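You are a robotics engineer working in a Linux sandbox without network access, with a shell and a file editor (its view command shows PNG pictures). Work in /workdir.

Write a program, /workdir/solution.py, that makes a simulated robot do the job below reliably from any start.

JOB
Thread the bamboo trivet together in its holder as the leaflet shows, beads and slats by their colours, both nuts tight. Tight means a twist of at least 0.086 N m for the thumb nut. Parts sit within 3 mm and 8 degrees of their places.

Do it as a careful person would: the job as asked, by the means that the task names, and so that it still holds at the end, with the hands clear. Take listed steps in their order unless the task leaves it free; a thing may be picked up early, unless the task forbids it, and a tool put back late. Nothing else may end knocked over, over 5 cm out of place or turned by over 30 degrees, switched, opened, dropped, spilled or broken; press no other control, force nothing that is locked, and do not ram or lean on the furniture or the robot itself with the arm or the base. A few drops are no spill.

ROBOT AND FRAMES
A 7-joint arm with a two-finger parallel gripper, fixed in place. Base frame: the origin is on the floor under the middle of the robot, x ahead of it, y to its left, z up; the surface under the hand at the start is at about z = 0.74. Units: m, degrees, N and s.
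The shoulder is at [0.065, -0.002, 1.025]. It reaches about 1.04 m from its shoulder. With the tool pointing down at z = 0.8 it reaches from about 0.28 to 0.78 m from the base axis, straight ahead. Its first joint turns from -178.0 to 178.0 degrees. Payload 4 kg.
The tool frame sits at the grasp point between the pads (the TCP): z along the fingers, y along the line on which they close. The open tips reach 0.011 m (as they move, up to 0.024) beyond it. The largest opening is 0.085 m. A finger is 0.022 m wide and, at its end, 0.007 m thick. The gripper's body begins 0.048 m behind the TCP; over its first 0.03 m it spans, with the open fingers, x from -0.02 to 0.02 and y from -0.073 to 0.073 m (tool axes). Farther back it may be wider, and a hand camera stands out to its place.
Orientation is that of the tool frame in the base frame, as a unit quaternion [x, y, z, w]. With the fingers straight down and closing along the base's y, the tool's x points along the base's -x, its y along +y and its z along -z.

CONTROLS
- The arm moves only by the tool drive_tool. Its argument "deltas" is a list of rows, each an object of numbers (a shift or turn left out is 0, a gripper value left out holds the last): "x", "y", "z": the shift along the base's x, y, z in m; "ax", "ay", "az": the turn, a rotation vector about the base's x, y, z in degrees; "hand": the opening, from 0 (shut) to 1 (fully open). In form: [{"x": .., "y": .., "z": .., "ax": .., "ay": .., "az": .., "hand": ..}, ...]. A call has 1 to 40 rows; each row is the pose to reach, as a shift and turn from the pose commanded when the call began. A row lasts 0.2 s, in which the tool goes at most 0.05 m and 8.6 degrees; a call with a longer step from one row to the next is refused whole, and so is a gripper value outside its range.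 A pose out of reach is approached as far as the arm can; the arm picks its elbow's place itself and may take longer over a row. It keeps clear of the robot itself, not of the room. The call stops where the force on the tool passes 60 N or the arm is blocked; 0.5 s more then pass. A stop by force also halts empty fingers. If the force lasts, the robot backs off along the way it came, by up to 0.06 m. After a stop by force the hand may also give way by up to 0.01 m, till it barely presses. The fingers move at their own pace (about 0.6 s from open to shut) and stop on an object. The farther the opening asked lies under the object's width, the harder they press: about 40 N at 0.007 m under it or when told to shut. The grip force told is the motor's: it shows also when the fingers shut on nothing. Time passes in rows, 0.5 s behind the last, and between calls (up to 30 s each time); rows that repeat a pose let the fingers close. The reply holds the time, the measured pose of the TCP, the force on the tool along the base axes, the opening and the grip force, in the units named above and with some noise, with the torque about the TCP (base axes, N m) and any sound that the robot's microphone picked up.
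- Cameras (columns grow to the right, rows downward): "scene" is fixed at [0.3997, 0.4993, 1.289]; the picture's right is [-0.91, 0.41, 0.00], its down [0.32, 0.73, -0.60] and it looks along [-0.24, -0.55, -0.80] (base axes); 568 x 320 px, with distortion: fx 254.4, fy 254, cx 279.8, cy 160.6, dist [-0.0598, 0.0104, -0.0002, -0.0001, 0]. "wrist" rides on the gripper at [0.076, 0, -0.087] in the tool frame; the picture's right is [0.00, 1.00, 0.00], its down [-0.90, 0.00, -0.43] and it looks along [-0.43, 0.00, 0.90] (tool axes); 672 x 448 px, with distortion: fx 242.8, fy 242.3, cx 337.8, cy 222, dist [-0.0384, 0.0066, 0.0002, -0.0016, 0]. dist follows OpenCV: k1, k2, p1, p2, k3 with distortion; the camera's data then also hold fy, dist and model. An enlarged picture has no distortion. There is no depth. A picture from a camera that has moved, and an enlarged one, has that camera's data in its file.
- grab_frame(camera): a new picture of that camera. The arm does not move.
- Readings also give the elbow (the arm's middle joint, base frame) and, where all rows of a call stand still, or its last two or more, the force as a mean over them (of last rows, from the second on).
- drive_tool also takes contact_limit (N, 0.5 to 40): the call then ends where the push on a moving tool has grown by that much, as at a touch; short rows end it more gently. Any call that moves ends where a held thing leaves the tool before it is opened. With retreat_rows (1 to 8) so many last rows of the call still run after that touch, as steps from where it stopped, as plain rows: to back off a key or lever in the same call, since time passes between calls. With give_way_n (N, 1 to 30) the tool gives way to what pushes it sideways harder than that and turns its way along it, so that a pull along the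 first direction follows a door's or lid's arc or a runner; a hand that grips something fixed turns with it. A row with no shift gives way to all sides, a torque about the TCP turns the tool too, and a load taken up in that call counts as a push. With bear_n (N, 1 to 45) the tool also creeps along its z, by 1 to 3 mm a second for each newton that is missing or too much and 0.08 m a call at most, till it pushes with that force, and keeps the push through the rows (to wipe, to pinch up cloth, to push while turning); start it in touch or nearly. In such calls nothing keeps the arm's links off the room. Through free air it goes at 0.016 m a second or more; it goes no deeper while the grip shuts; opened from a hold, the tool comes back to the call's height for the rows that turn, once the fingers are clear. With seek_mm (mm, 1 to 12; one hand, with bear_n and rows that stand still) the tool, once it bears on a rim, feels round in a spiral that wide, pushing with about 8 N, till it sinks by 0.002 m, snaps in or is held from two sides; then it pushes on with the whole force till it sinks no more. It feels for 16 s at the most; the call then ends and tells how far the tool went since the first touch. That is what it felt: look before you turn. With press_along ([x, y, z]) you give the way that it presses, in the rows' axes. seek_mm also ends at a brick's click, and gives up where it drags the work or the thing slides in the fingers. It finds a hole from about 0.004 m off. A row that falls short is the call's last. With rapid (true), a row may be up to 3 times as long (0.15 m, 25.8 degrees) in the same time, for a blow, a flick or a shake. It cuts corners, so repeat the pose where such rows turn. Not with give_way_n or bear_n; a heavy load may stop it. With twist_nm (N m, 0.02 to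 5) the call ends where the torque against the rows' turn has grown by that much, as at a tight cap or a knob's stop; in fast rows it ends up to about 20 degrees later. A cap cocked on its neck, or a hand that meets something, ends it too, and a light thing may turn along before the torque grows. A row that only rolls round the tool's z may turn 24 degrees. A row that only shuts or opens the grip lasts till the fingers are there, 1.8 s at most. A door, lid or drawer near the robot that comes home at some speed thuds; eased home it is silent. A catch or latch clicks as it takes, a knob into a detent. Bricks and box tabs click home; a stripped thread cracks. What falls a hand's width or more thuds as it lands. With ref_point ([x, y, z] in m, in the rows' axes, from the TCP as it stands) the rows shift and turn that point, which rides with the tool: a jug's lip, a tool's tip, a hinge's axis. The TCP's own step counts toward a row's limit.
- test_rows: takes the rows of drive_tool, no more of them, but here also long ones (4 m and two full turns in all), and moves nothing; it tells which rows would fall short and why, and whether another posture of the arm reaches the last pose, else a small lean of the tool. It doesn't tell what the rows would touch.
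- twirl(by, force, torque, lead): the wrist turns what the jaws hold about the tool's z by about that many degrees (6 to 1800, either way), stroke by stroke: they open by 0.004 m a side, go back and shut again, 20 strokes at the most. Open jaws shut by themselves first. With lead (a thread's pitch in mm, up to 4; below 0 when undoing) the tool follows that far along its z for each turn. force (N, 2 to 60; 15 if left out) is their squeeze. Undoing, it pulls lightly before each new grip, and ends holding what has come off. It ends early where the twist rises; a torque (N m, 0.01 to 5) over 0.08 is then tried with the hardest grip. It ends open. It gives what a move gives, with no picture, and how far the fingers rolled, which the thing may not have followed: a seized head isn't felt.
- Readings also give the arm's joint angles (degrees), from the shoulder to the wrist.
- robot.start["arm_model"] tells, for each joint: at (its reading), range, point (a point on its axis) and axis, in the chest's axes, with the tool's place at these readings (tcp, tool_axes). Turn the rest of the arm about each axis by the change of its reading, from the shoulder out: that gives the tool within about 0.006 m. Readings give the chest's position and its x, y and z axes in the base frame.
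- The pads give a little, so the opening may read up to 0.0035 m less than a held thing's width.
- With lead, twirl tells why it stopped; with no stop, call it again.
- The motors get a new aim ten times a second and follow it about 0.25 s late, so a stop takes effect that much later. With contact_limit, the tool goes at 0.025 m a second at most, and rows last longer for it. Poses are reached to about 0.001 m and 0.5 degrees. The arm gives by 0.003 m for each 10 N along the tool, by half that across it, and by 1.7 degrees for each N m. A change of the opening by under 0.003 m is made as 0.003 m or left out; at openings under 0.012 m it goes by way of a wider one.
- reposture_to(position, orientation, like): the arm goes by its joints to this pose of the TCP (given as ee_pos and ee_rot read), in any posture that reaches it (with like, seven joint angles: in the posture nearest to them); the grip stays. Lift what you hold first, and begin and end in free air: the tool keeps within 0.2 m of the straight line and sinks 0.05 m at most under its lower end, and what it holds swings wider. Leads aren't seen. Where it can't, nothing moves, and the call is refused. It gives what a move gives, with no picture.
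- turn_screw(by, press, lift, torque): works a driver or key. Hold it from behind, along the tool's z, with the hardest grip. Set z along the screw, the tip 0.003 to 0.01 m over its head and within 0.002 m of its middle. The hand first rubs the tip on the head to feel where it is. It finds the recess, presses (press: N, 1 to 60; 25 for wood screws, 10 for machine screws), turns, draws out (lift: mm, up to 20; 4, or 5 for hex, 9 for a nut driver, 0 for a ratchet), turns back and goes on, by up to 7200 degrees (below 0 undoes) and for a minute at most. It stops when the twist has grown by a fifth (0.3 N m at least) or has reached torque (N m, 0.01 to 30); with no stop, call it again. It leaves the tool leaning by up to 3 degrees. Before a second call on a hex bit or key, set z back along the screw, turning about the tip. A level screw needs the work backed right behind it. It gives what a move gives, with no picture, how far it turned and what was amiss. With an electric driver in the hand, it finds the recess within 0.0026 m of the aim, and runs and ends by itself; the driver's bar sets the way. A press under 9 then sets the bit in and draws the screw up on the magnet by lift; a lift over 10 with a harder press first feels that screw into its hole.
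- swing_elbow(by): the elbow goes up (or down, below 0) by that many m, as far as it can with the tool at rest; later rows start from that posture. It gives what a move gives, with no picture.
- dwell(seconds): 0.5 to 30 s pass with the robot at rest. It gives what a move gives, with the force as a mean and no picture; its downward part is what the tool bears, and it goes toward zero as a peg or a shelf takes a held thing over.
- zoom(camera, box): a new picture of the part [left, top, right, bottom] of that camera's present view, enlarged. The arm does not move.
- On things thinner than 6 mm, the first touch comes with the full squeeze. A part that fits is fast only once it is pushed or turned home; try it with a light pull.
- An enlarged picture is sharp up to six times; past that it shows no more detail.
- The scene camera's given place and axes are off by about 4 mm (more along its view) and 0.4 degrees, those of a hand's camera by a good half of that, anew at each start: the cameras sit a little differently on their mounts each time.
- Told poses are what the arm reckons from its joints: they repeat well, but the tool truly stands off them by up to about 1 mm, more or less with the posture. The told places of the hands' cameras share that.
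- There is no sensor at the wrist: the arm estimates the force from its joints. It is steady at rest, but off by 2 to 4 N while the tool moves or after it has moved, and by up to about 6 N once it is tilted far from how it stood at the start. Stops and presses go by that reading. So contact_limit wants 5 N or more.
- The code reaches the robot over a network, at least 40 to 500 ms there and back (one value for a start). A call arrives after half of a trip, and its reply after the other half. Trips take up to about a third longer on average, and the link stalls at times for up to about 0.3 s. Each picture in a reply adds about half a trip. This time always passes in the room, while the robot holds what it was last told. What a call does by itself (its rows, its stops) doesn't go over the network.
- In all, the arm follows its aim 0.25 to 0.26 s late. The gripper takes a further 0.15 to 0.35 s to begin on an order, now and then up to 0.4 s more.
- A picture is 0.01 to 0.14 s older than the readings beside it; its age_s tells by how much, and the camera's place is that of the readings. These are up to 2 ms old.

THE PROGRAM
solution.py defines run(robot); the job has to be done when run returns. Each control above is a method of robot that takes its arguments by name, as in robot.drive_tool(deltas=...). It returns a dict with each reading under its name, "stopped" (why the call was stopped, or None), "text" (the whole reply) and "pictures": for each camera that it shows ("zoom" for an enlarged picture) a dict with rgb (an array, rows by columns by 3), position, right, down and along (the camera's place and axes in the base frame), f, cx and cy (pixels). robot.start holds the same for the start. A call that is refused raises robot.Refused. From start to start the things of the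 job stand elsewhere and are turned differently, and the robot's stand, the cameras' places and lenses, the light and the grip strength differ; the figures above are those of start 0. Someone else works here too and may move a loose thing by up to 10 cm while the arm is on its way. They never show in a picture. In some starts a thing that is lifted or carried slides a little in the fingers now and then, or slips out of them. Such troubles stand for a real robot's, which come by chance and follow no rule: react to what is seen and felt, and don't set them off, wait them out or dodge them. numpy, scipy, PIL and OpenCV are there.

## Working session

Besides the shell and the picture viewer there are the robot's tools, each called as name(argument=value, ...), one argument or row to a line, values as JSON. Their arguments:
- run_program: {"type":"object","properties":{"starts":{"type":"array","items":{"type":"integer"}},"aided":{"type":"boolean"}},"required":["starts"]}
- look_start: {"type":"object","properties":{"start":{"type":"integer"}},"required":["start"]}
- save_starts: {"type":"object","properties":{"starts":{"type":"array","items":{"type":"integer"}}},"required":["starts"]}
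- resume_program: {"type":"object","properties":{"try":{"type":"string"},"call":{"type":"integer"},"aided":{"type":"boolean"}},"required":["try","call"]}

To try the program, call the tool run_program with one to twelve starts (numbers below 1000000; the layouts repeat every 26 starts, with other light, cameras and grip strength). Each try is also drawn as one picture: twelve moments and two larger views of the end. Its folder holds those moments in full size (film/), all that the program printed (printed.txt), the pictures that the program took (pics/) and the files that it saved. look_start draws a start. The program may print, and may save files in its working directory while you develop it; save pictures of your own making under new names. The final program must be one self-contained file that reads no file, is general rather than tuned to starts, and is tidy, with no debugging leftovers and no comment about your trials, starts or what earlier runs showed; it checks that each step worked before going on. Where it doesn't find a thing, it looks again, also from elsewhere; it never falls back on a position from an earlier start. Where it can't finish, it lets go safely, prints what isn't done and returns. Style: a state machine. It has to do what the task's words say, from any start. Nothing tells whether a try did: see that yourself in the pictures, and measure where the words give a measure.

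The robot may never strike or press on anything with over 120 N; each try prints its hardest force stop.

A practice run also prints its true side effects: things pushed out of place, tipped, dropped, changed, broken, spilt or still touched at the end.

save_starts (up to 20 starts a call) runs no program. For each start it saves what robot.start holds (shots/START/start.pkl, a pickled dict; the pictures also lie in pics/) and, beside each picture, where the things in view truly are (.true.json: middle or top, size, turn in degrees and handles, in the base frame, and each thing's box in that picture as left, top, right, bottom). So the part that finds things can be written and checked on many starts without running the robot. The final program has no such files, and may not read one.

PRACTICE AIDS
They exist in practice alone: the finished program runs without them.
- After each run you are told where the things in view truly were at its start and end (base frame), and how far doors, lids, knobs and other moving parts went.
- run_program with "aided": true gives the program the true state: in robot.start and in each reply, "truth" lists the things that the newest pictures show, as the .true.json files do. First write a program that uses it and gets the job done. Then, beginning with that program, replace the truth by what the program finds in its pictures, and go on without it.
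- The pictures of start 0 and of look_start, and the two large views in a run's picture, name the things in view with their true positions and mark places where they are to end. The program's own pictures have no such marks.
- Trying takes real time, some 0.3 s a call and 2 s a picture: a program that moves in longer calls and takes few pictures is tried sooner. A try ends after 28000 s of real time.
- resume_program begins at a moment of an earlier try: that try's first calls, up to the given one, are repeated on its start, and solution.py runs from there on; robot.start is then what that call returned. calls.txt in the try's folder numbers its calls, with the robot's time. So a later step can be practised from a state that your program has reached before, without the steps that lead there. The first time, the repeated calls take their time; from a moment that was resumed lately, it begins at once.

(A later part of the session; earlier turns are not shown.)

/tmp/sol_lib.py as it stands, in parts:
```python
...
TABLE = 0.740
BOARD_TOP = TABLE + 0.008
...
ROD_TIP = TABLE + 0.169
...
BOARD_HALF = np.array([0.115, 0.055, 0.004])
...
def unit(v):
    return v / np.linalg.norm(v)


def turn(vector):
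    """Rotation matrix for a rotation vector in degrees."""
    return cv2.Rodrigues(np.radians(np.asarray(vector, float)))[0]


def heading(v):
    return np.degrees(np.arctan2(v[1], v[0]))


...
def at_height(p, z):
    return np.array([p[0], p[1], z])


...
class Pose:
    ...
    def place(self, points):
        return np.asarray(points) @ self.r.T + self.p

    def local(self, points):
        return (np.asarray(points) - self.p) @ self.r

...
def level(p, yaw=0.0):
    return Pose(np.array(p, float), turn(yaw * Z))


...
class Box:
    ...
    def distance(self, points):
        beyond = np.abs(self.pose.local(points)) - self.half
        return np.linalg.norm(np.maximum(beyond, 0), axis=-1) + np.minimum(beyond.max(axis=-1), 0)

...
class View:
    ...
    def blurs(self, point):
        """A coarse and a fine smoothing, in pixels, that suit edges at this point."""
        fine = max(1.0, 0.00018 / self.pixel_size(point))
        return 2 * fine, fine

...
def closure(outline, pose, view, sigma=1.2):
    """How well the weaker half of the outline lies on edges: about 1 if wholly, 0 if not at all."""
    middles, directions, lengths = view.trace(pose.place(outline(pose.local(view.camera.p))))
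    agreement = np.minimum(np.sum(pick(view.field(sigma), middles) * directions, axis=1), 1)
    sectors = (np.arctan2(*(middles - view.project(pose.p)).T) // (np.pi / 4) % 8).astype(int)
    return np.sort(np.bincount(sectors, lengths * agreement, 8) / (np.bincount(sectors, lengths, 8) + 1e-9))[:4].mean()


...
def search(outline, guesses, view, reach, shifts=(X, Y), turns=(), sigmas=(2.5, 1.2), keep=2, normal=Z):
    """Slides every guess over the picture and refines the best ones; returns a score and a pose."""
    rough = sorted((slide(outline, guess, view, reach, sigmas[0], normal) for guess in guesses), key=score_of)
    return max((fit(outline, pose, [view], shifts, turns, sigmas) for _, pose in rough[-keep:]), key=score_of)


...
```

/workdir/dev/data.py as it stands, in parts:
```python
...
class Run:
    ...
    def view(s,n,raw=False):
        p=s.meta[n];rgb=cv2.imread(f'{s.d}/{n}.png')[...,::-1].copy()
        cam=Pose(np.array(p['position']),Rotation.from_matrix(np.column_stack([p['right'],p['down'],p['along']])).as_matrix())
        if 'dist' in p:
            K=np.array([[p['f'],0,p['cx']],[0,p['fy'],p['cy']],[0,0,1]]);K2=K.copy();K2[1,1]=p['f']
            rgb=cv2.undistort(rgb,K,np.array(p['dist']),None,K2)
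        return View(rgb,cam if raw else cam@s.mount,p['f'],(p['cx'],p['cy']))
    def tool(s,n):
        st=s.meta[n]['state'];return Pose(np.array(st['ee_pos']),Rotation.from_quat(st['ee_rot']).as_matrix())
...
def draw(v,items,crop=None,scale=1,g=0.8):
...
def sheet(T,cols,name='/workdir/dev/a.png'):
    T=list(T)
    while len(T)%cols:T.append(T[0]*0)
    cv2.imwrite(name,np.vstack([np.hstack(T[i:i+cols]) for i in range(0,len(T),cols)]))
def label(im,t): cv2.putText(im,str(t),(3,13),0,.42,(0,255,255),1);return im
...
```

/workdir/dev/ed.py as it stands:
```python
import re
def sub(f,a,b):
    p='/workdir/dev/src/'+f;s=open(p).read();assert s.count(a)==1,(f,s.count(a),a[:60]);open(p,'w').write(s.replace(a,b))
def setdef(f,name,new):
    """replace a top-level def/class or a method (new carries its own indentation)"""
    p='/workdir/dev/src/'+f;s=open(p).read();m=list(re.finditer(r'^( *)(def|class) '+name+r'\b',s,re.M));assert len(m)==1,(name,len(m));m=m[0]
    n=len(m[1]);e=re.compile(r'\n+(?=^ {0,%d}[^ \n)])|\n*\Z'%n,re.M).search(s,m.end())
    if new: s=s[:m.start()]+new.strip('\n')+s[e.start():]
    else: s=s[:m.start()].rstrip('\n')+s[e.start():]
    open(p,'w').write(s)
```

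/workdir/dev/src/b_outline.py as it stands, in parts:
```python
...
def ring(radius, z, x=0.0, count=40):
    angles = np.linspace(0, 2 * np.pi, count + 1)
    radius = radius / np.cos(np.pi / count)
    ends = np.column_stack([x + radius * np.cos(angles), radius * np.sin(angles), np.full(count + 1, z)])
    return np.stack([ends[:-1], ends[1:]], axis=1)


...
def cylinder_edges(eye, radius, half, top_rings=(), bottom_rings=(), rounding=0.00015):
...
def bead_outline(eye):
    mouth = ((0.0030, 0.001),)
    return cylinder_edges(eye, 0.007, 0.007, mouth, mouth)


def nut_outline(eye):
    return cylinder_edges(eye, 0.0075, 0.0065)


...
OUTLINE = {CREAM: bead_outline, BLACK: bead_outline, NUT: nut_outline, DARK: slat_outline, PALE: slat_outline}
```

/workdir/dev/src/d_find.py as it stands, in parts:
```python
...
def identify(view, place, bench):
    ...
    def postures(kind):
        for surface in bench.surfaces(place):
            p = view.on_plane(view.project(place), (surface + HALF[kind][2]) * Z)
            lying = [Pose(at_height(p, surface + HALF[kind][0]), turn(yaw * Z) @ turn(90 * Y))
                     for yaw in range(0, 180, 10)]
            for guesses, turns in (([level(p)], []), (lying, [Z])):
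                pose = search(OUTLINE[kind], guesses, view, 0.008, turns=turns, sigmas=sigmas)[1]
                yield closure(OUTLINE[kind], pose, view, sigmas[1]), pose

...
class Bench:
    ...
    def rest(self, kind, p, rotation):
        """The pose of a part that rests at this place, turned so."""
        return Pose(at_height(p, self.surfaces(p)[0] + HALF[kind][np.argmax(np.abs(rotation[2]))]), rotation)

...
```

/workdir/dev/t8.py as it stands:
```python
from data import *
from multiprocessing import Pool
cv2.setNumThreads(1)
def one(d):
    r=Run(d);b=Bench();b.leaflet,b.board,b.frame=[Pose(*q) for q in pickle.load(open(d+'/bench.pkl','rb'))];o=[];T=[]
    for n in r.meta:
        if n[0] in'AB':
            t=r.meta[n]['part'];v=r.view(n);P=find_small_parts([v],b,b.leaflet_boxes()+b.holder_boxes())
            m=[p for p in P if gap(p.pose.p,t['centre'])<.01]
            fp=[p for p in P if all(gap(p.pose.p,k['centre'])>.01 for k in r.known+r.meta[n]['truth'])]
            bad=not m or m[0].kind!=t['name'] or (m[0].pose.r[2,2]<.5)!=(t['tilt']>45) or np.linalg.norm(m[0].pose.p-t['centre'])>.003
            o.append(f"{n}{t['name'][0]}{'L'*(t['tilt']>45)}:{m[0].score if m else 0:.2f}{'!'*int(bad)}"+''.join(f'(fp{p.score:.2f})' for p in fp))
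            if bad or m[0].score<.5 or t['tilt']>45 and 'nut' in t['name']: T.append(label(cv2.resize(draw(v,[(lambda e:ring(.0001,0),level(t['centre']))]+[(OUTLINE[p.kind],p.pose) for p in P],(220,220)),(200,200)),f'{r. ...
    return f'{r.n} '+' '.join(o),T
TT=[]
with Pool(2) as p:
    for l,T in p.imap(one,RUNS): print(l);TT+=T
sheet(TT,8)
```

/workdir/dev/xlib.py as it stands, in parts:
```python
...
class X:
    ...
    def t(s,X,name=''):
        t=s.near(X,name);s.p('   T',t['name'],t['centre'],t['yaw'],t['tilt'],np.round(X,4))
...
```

View /workdir/dev/a.png

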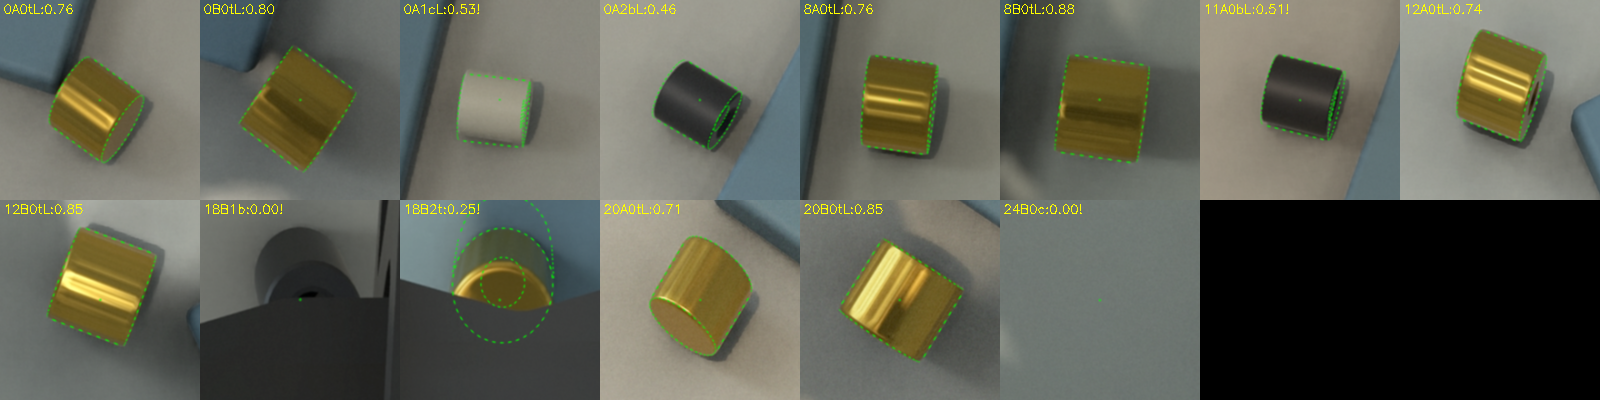

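```bash
cd /workdir/dev; python3 - <<'EOF'
from ed import *
sub('d_find.py','''                yield closure(OUTLINE[kind], pose, view, sigmas[1]), pose''','''                yield closure(OUTLINE[kind], pose, view, sigmas[1]) - 40 * bench.conflict(pose.p, surface), pose''')
setdef('d_find.py','surfaces','''
    def conflict(self, p, surface):
        """How far a small part on this surface would stand within the board, or out over its edge."""
        outside = Box(self.board, BOARD_HALF + Z).distance(p)
        return max(0.0, 0.006 - outside if surface == TABLE else outside - 0.001)

    def surfaces(self, p):
        """The heights on which a part at about this place may rest."""
        return [surface for surface in (TABLE, BOARD_TOP) if self.conflict(p, surface) < 0.01]
''')
sub('b_outline.py','''def nut_outline(eye):''','''def held_bead_outline(eye):
    """A bead in the air, where the far end of its bore shows too."""
    near = 0.006 * np.sign(eye[2])
    far = ring(0.0030, -near)
    crossing = far.mean(axis=1) + (eye - far.mean(axis=1)) * 2 * near / (eye[2] + near)
    return np.concatenate([bead_outline(eye), far[np.hypot(crossing[:, 0], crossing[:, 1]) < 0.0030]])


def nut_outline(eye):''')
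EOF
cat > t9.py <<'EOF'
from data import *
r=Run('/workdir/runs/011_start9');L=[l.split() for l in open(r.d+'/log.txt') if l[0]=='#'];T=[]
tip=lambda e:ring(.0015,0,count=24)
for i in range(24):
    n=f'z{i:02d}';v=r.view(n);t=r.tool(n);g=level(t.place([-.005,0,.023]));sg=v.blurs(g.p);y=t.r[:,1];sight=unit(g.p-v.camera.p)
    G=[Pose(g.p+d*sight,turn(a*y)) for a in range(-20,21,4) for d in(-.004,0,.004)]
    s,p=search(held_bead_outline,G,v,.007,np.eye(3),[y,np.cross(y,Z)],sg,3,sight)
    s2,q=search(rod_outline,[level(at_height(p.p,p.p[2]+ROD_TIP-g.p[2]))],v,.002,sigmas=sg)
    s3,q3=search(tip,[level(at_height(p.p,p.p[2]+ROD_TIP-g.p[2]))],v,.002,sigmas=(sg[1],1.2))
    print(i,'STOP' if 'STOP' in L[i] else 'ok  ',f'{closure(held_bead_outline,p,v,sg[1]):.2f}',t.local(p.p)*1000,np.degrees(p.r[:2,2]).round(1),f'{s2:.2f}',(q.p-p.p)[:2]*1000,f'{s3:.2f}',(q3.p-p.p)[:2]*1000,[k['tilt'] for k in r.meta[n]['truth'] if k['centre'][2]>.8 and k['name']!='leaflet'])
    if i<12:T.append(label(draw(v,[(held_bead_outline,p),(rod_outline,q,(0,0,255))],(260,260),1.3,.6),i))
sheet(T,6)
EOF
python3 t9.py
```

```text
0 STOP 0.64 [-4.45 -2.31 19.92] [ 0.8 -1. ] 0.83 [-0.04  0.69] 0.85 [-0.05  0.7 ] [3, 1, 0]
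1 STOP 0.61 [-4.83 -2.13 19.52] [ 0.6 -1.1] 0.84 [-0.12  0.67] 0.83 [-0.13  0.68] [4, 1, 1]
2 ok   0.61 [-6.36 -1.97 20.74] [ 0.8 -0. ] 0.92 [-0.6   0.13] 0.87 [-0.67  0.19] [3, 1, 0]
3 STOP 0.62 [-5.01 -2.13 19.45] [ 0.8 -1. ] 0.79 [0.02 0.72] 0.85 [0.02 0.76] [3, 1, 0]
4 STOP 0.58 [-5.06 -2.21 19.47] [ 0.6 -0.6] 0.88 [-0.58  0.26] 0.85 [-0.64  0.29] [3, 0, 0]
5 STOP 0.59 [-5.3  -1.88 19.58] [-0.4 -1.3] 0.75 [-0.04  0.64] 0.80 [0.01 0.65] [4, 0, 1]
6 STOP 0.63 [-5.05 -2.14 19.55] [ 0.3 -1. ] 0.80 [0.03 0.62] 0.82 [0.08 0.63] [4, 0, 1]
7 STOP 0.57 [-4.92 -2.02 19.39] [ 0.1 -1. ] 0.72 [0.12 0.67] 0.78 [0.16 0.69] [4, 0, 1]
8 STOP 0.58 [-4.72 -1.96 19.63] [ 0.1 -0.9] 0.71 [0.03 0.7 ] 0.80 [0.03 0.72] [3, 0, 1]
9 STOP 0.57 [-4.77 -2.1  20.06] [-0.8 -1.5] 0.76 [-0.16  0.64] 0.82 [-0.11  0.67] [3, 0, 0]
10 STOP 0.59 [-4.97 -2.18 19.41] [ 0.2 -0.8] 0.82 [-0.03  0.7 ] 0.82 [-0.    0.71] [4, 0, 1]
11 STOP 0.58 [-4.7  -2.11 19.66] [-0.5 -1.1] 0.78 [-0.1   0.68] 0.79 [-0.07  0.71] [3, 0, 1]
12 STOP 0.57 [-4.76 -2.1  19.44] [-0.6 -1.2] 0.75 [-0.15  0.66] 0.79 [-0.1   0.71] [3, 0, 1]
13 ok   0.62 [-5.45 -2.05 19.67] [ 0.2 -0.3] 0.83 [-0.29 -0.52] 0.84 [-0.25 -0.55] [3, 0, 1]
14 STOP 0.57 [-4.96 -1.99 19.41] [ 0.1 -0.8] 0.70 [0.01 0.71] 0.77 [0.03 0.73] [3, 0, 1]
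15 STOP 0.59 [-5.03 -2.06 19.54] [ 0.2 -0.5] 0.80 [-0.14  0.55] 0.81 [-0.12  0.58] [2, 4, 1, 2]
16 ok   0.57 [-6.71 -2.29 22.25] [0.4 1. ] 0.85 [-0.49  0.19] 0.81 [-0.46  0.22] [3, 1, 1]
17 STOP 0.54 [-6.55 -1.91 21.41] [-0.2  0.7] 0.70 [0.13 0.54] 0.77 [0.17 0.58] [4, 0, 1]
18 STOP 0.61 [-5.15 -2.07 19.72] [-0.6 -0.2] 0.77 [-0.24 -0.55] 0.81 [-0.23 -0.62] [2, 4, 1, 2]
19 STOP 0.63 [-5.23 -1.95 19.53] [-1.3 -0.4] 0.71 [0.21 0.6 ] 0.80 [0.28 0.63] [3, 4, 1, 2]
20 STOP 0.59 [-4.85 -2.28 20.04] [-1.6 -0.3] 0.71 [0.28 0.57] 0.81 [0.35 0.57] [3, 4, 2, 3]
21 STOP 0.60 [-5.01 -2.16 19.99] [-1.7  0.1] 0.78 [0.05 0.44] 0.83 [0.1  0.44] [3, 5, 2, 3]
22 STOP 0.59 [-5.38 -2.22 19.72] [-0.2 -0.9] 0.71 [ 0.28 -0.77] 0.81 [ 0.31 -0.77] [3, 4, 2, 3]
23 STOP 0.61 [-5.17 -2.17 19.83] [-1.9 -0.1] 0.71 [ 0.06 -0.61] 0.85 [ 0.09 -0.61] [3, 4, 2, 3]
```

View /workdir/dev/a.png

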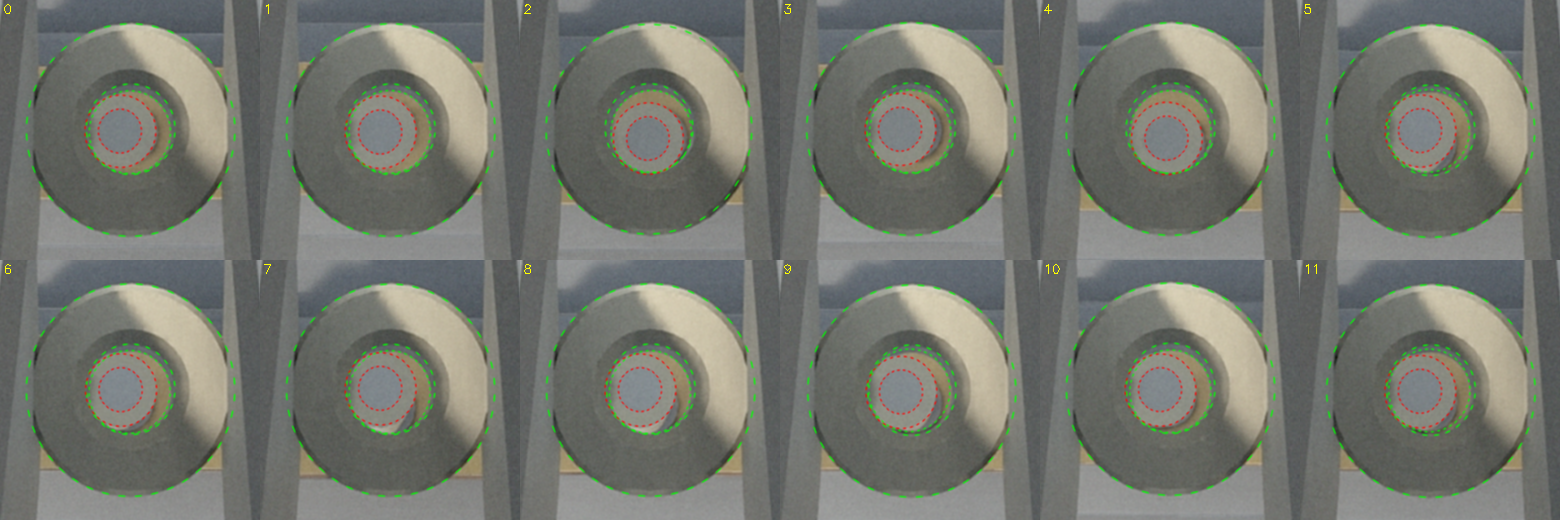

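```bash
cd /workdir/dev; python3 - <<'EOF'
from ed import *
setdef('b_outline.py','held_bead_outline','''
def held_bead_outline(eye):
    """A bead in the air: its wall, the rims of its mouths and the clear way through its bore."""
    mouth = ((0.0040, 0.0),)
    edges = [cylinder_edges(eye, 0.007, 0.007, mouth, mouth)]
    for z in (0.006, -0.006):
        end = ring(0.0030, z)
        other_end = eye + (end.mean(axis=1) - eye) * (eye[2] + z) / (eye[2] - z)
        edges.append(end[np.hypot(other_end[:, 0], other_end[:, 1]) < 0.0030])
    return np.concatenate(edges)
''')
EOF
python3 t9.py | awk 'NR%3==0'
cat > t10.py <<'EOF'
from data import *
T=[]
def go(r,n,G,o,rot,yaws=False):
    v=r.view(n);t=r.tool(n);g=Pose(t.place(G),rot);sg=v.blurs(g.p);y=t.r[:,1];sight=unit(g.p-v.camera.p)
    Gs=[Pose(g.p+d*sight,turn(a*y)@rot) for a in range(-20,21,4) for d in(-.004,0,.004)]
    s,p=search(o,Gs,v,.007,np.eye(3),[y]+[Z]*yaws,sg,3,sight)
    k=min(r.meta[n]['truth'],key=lambda k:np.linalg.norm(k['centre']-g.p))
    print(n,f'{s:.2f} {closure(o,p,v,sg[1]):.2f}',t.local(p.p)*1000,np.degrees(p.r[:2,2]).round(1),round(heading(p.r[:,0]),1),k['name'],k['tilt'],t.local(k['centre'])*1000)
    T.append(label(cv2.resize(draw(v,[(o,p)],None,1,.6),(480,320)),n))
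r=Run('/workdir/runs/010_start9')
for k in(1,2,4,5,7,8):
    if f'over{k}' in r.meta: go(r,f'over{k}',[-.005,0,.023],held_bead_outline,np.eye(3))
T=T[1:4]
for k in(3,6):
    for n in('over','overB'): go(r,f'{n}{k}',[0,0,.018],slat_outline,turn(-90*Z),True)
go(Run('/workdir/runs/014_start9'),'over0',[0,0,.019],nut_outline,np.eye(3))
sheet(T,4)
EOF
python3 t10.py
```

```text
2 ok   0.64 [-5.42 -1.84 19.46] [ 0.9 -0.7] 0.90 [-0.57  0.25] 0.87 [-0.63  0.28] [3, 1, 0]
5 STOP 0.62 [-5.31 -1.86 19.51] [-0.  -0.9] 0.75 [0.01 0.67] 0.80 [0.06 0.68] [4, 0, 1]
8 STOP 0.63 [-4.69 -1.97 19.58] [ 0.1 -0.8] 0.71 [0.04 0.68] 0.80 [0.04 0.7 ] [3, 0, 1]
11 STOP 0.62 [-4.69 -2.13 19.7 ] [-0.9 -1. ] 0.78 [-0.13  0.65] 0.79 [-0.11  0.68] [3, 0, 1]
14 STOP 0.61 [-5.01 -2.04 19.47] [ 0.  -0.8] 0.70 [0.   0.66] 0.77 [0.03 0.68] [3, 0, 1]
17 STOP 0.56 [-5.29 -1.8  19.74] [-0.5 -0.5] 0.71 [0.1  0.62] 0.78 [0.18 0.64] [4, 0, 1]
20 STOP 0.61 [-4.53 -2.17 19.96] [-3.4  0.8] 0.71 [0.06 0.68] 0.81 [0.13 0.67] [3, 4, 2, 3]
23 STOP 0.63 [-5.13 -2.18 19.77] [-2.   0.1] 0.71 [ 0.07 -0.61] 0.85 [ 0.1  -0.61] [3, 4, 2, 3]
over1 0.78 0.57 [-5.23 -2.01 20.4 ] [-1.1  0. ] -0.0 cream bead 0 [-4.49  0.49 23.77]
over2 0.74 0.60 [-5.76 -1.97 20.31] [-0. -0.] -0.0 cream bead 0 [-5.42  0.45 23.33]
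over4 0.77 0.59 [-6.71 -1.98 18.35] [-1. -0.] -0.0 black bead 2 [-5.78  0.15 22.31]
over5 0.17 0.07 [-4.07  7.25 29.09] [-6.  0.] 0.0 trivet frame 0 [-65.38 -54.74 103.01]
over7 0.78 0.57 [-5.08 -1.93 20.12] [-1.3 -0. ] 0.0 cream bead 0 [-4.84 -0.19 22.89]
over3 0.80 0.29 [-1.56 -1.09 14.93] [0.  0.1] -90.2 dark slat 0 [-0.18 -0.17 17.8 ]
overB3 1.04 0.00 [-1.33 -0.95 16.51] [0.  1.8] -90.1 dark slat 0 [-0.18 -0.17 17.8 ]
over6 0.82 0.53 [-1.4  -1.03 15.91] [ 0.  -0.7] -90.0 pale slat 0 [-0.67 -0.58 17.8 ]
overB6 1.03 0.00 [-1.08 -1.   16.57] [-0.   0.7] -90.0 pale slat 0 [-0.67 -0.58 17.8 ]
over0 0.79 0.66 [-2.33 -2.03 17.32] [-2.3  0. ] 0.0 thumb nut 0 [ 0.5  0.3 18.6]
```

View /workdir/dev/a.png

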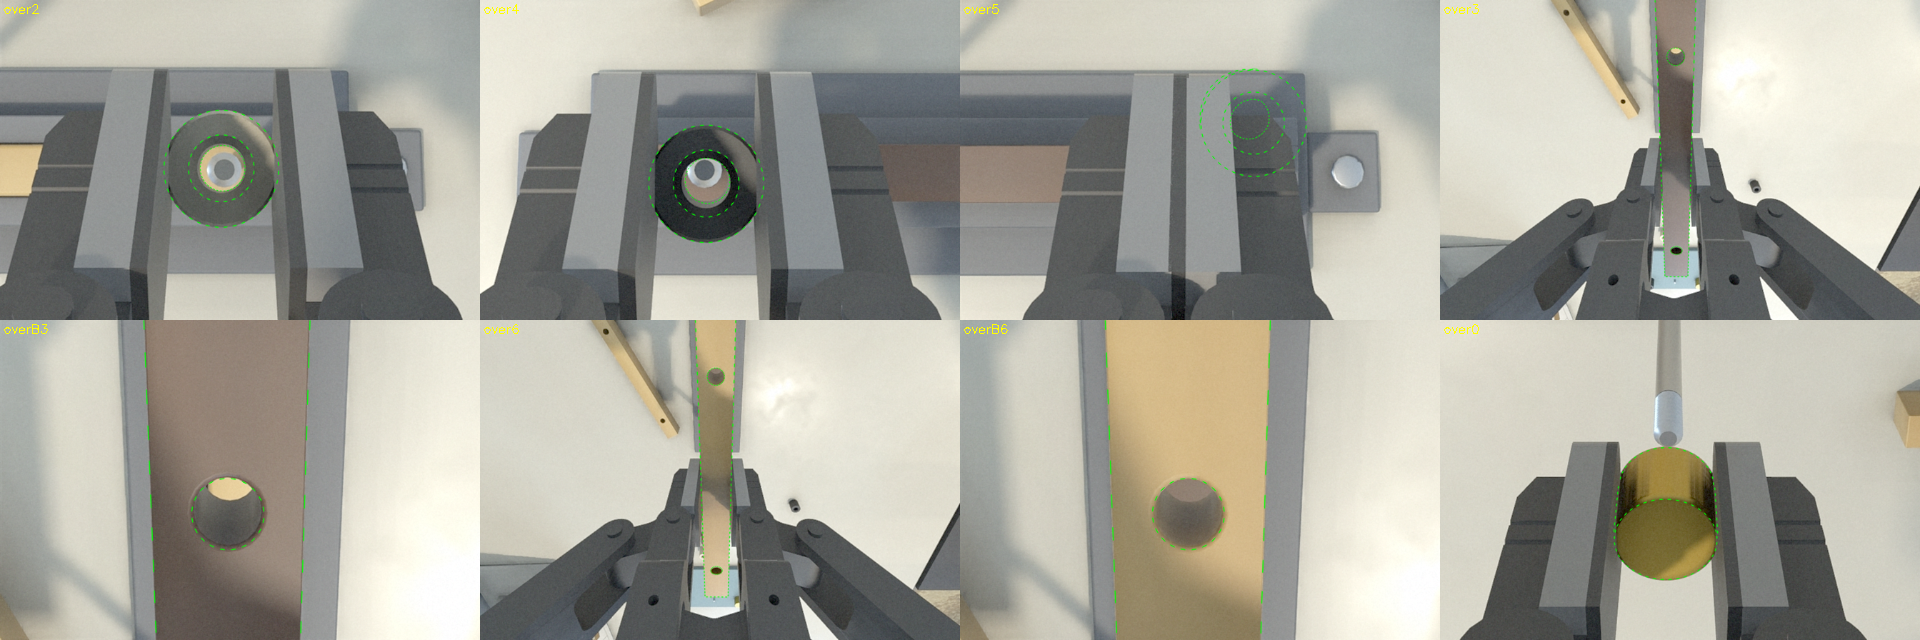

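```bash
cd /workdir/dev
python3 - <<'EOF'
import pickle,json,glob,numpy as np
for n in(0,7,19):
    s=pickle.load(open(f'/workdir/shots/{n}/start.pkl','rb'));m=s['arm_model']
    if n==0: print(str(m)[:900]);print({k:v for k,v in s['pictures']['wrist'].items() if k!='rgb'})
    print(s['ee_pos'],s['chest position'],s['chest axes'])
print(glob.glob('/workdir/shots/0/pics/*'))
for n in range(26):
    T={}
    for f in glob.glob(f'/workdir/shots/{n}/pics/*.true.json'):
        j=json.load(open(f));j=j if isinstance(j,list) else j['things']
        for t in j: T[(t['name'],tuple(t['centre']))]=t
    print(n,len(T),end='; ')
EOF
```

```text
{'at': [63.5, 15.81, 3.06, 79.77, -0.91, 84.42, 119.82], 'range': [[-175.0, 175.0], [-126.0, 126.0], [-175.0, 175.0], [2.0, 145.0], [-175.0, 175.0], [-117.0, 117.0], [-175.0, 175.0]], 'point': [[0.06, 0.0, -0.1284], [0.0648, -0.0024, 0.0], [0.0961, 0.046, 0.2024], [0.1161, 0.1005, 0.4048], [0.2128, 0.2841, 0.3845], [0.2646, 0.3759, 0.3742], [0.2643, 0.3762, 0.2067]], 'axis': [[0.0, 0.0, 1.0], [-0.8949, 0.4462, 0.0], [-0.1216, -0.2438, -0.9622], [-0.8707, 0.4915, -0.0146], [-0.4905, -0.866, 0.0969], [-0.8701, 0.4929, 0.0013], [0.001, -0.001, 1.0]], 'slides': [False, False, False, False, False, False, False], 'tcp': [0.2642, 0.3763, 0.0647], 'tool_axes': [[-1.0, -0.005, 0.001], [-0.005, 1.0, 0.001], [-0.001, 0.001, -1.0]]}
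{'position': array([0.1892, 0.3754, 1.1778]), 'right': array([-6.7e-03,  1.0e+00,  3.0e-04]), 'down': array([0.9036, 0.0059, 0.4283]), 'along': array([ 0.4283,  0.0031, -0.9036]), 'f': 242.8, 'cx': 337.8, 'cy': 222.0, 'fy': 242.3, 'dist': array([-0.0384,  0.0066,  0.0002, -0.0016,  0.    ]), 'model': 'radial', 'age_s': 0.038}
[0.2643, 0.3762, 1.0894] [0.0002, -0.0, 1.0248] [[1.0, 0.0, 0.0], [0.0, 1.0, 0.0], [0.0, 0.0, 1.0]]
[0.466, 0.2586, 1.0568] [0.0001, -0.0, 1.0249] [[1.0, 0.0, 0.0], [0.0, 1.0, 0.0], [0.0, 0.0, 1.0]]
[0.4561, 0.0544, 1.0522] [0.0001, 0.0, 1.0249] [[1.0, 0.0, 0.0], [0.0, 1.0, 0.0], [0.0, 0.0, 1.0]]
['/workdir/shots/0/pics/000_wrist.true.json', '/workdir/shots/0/pics/000_scene.png', '/workdir/shots/0/pics/000_wrist.json', '/workdir/shots/0/pics/000_scene.json', '/workdir/shots/0/pics/000_scene.true.json', '/workdir/shots/0/pics/000_wrist.png']
0 14; 1 14; 2 16; 3 15; 4 16; 5 15; 6 16; 7 14; 8 14; 9 16; 10 16; 11 16; 12 16; 13 16; 14 16; 15 15; 16 15; 17 16; 18 15; 19 16; 20 14; 21 15; 22 14; 23 15; 24 15; 25 14; 
```

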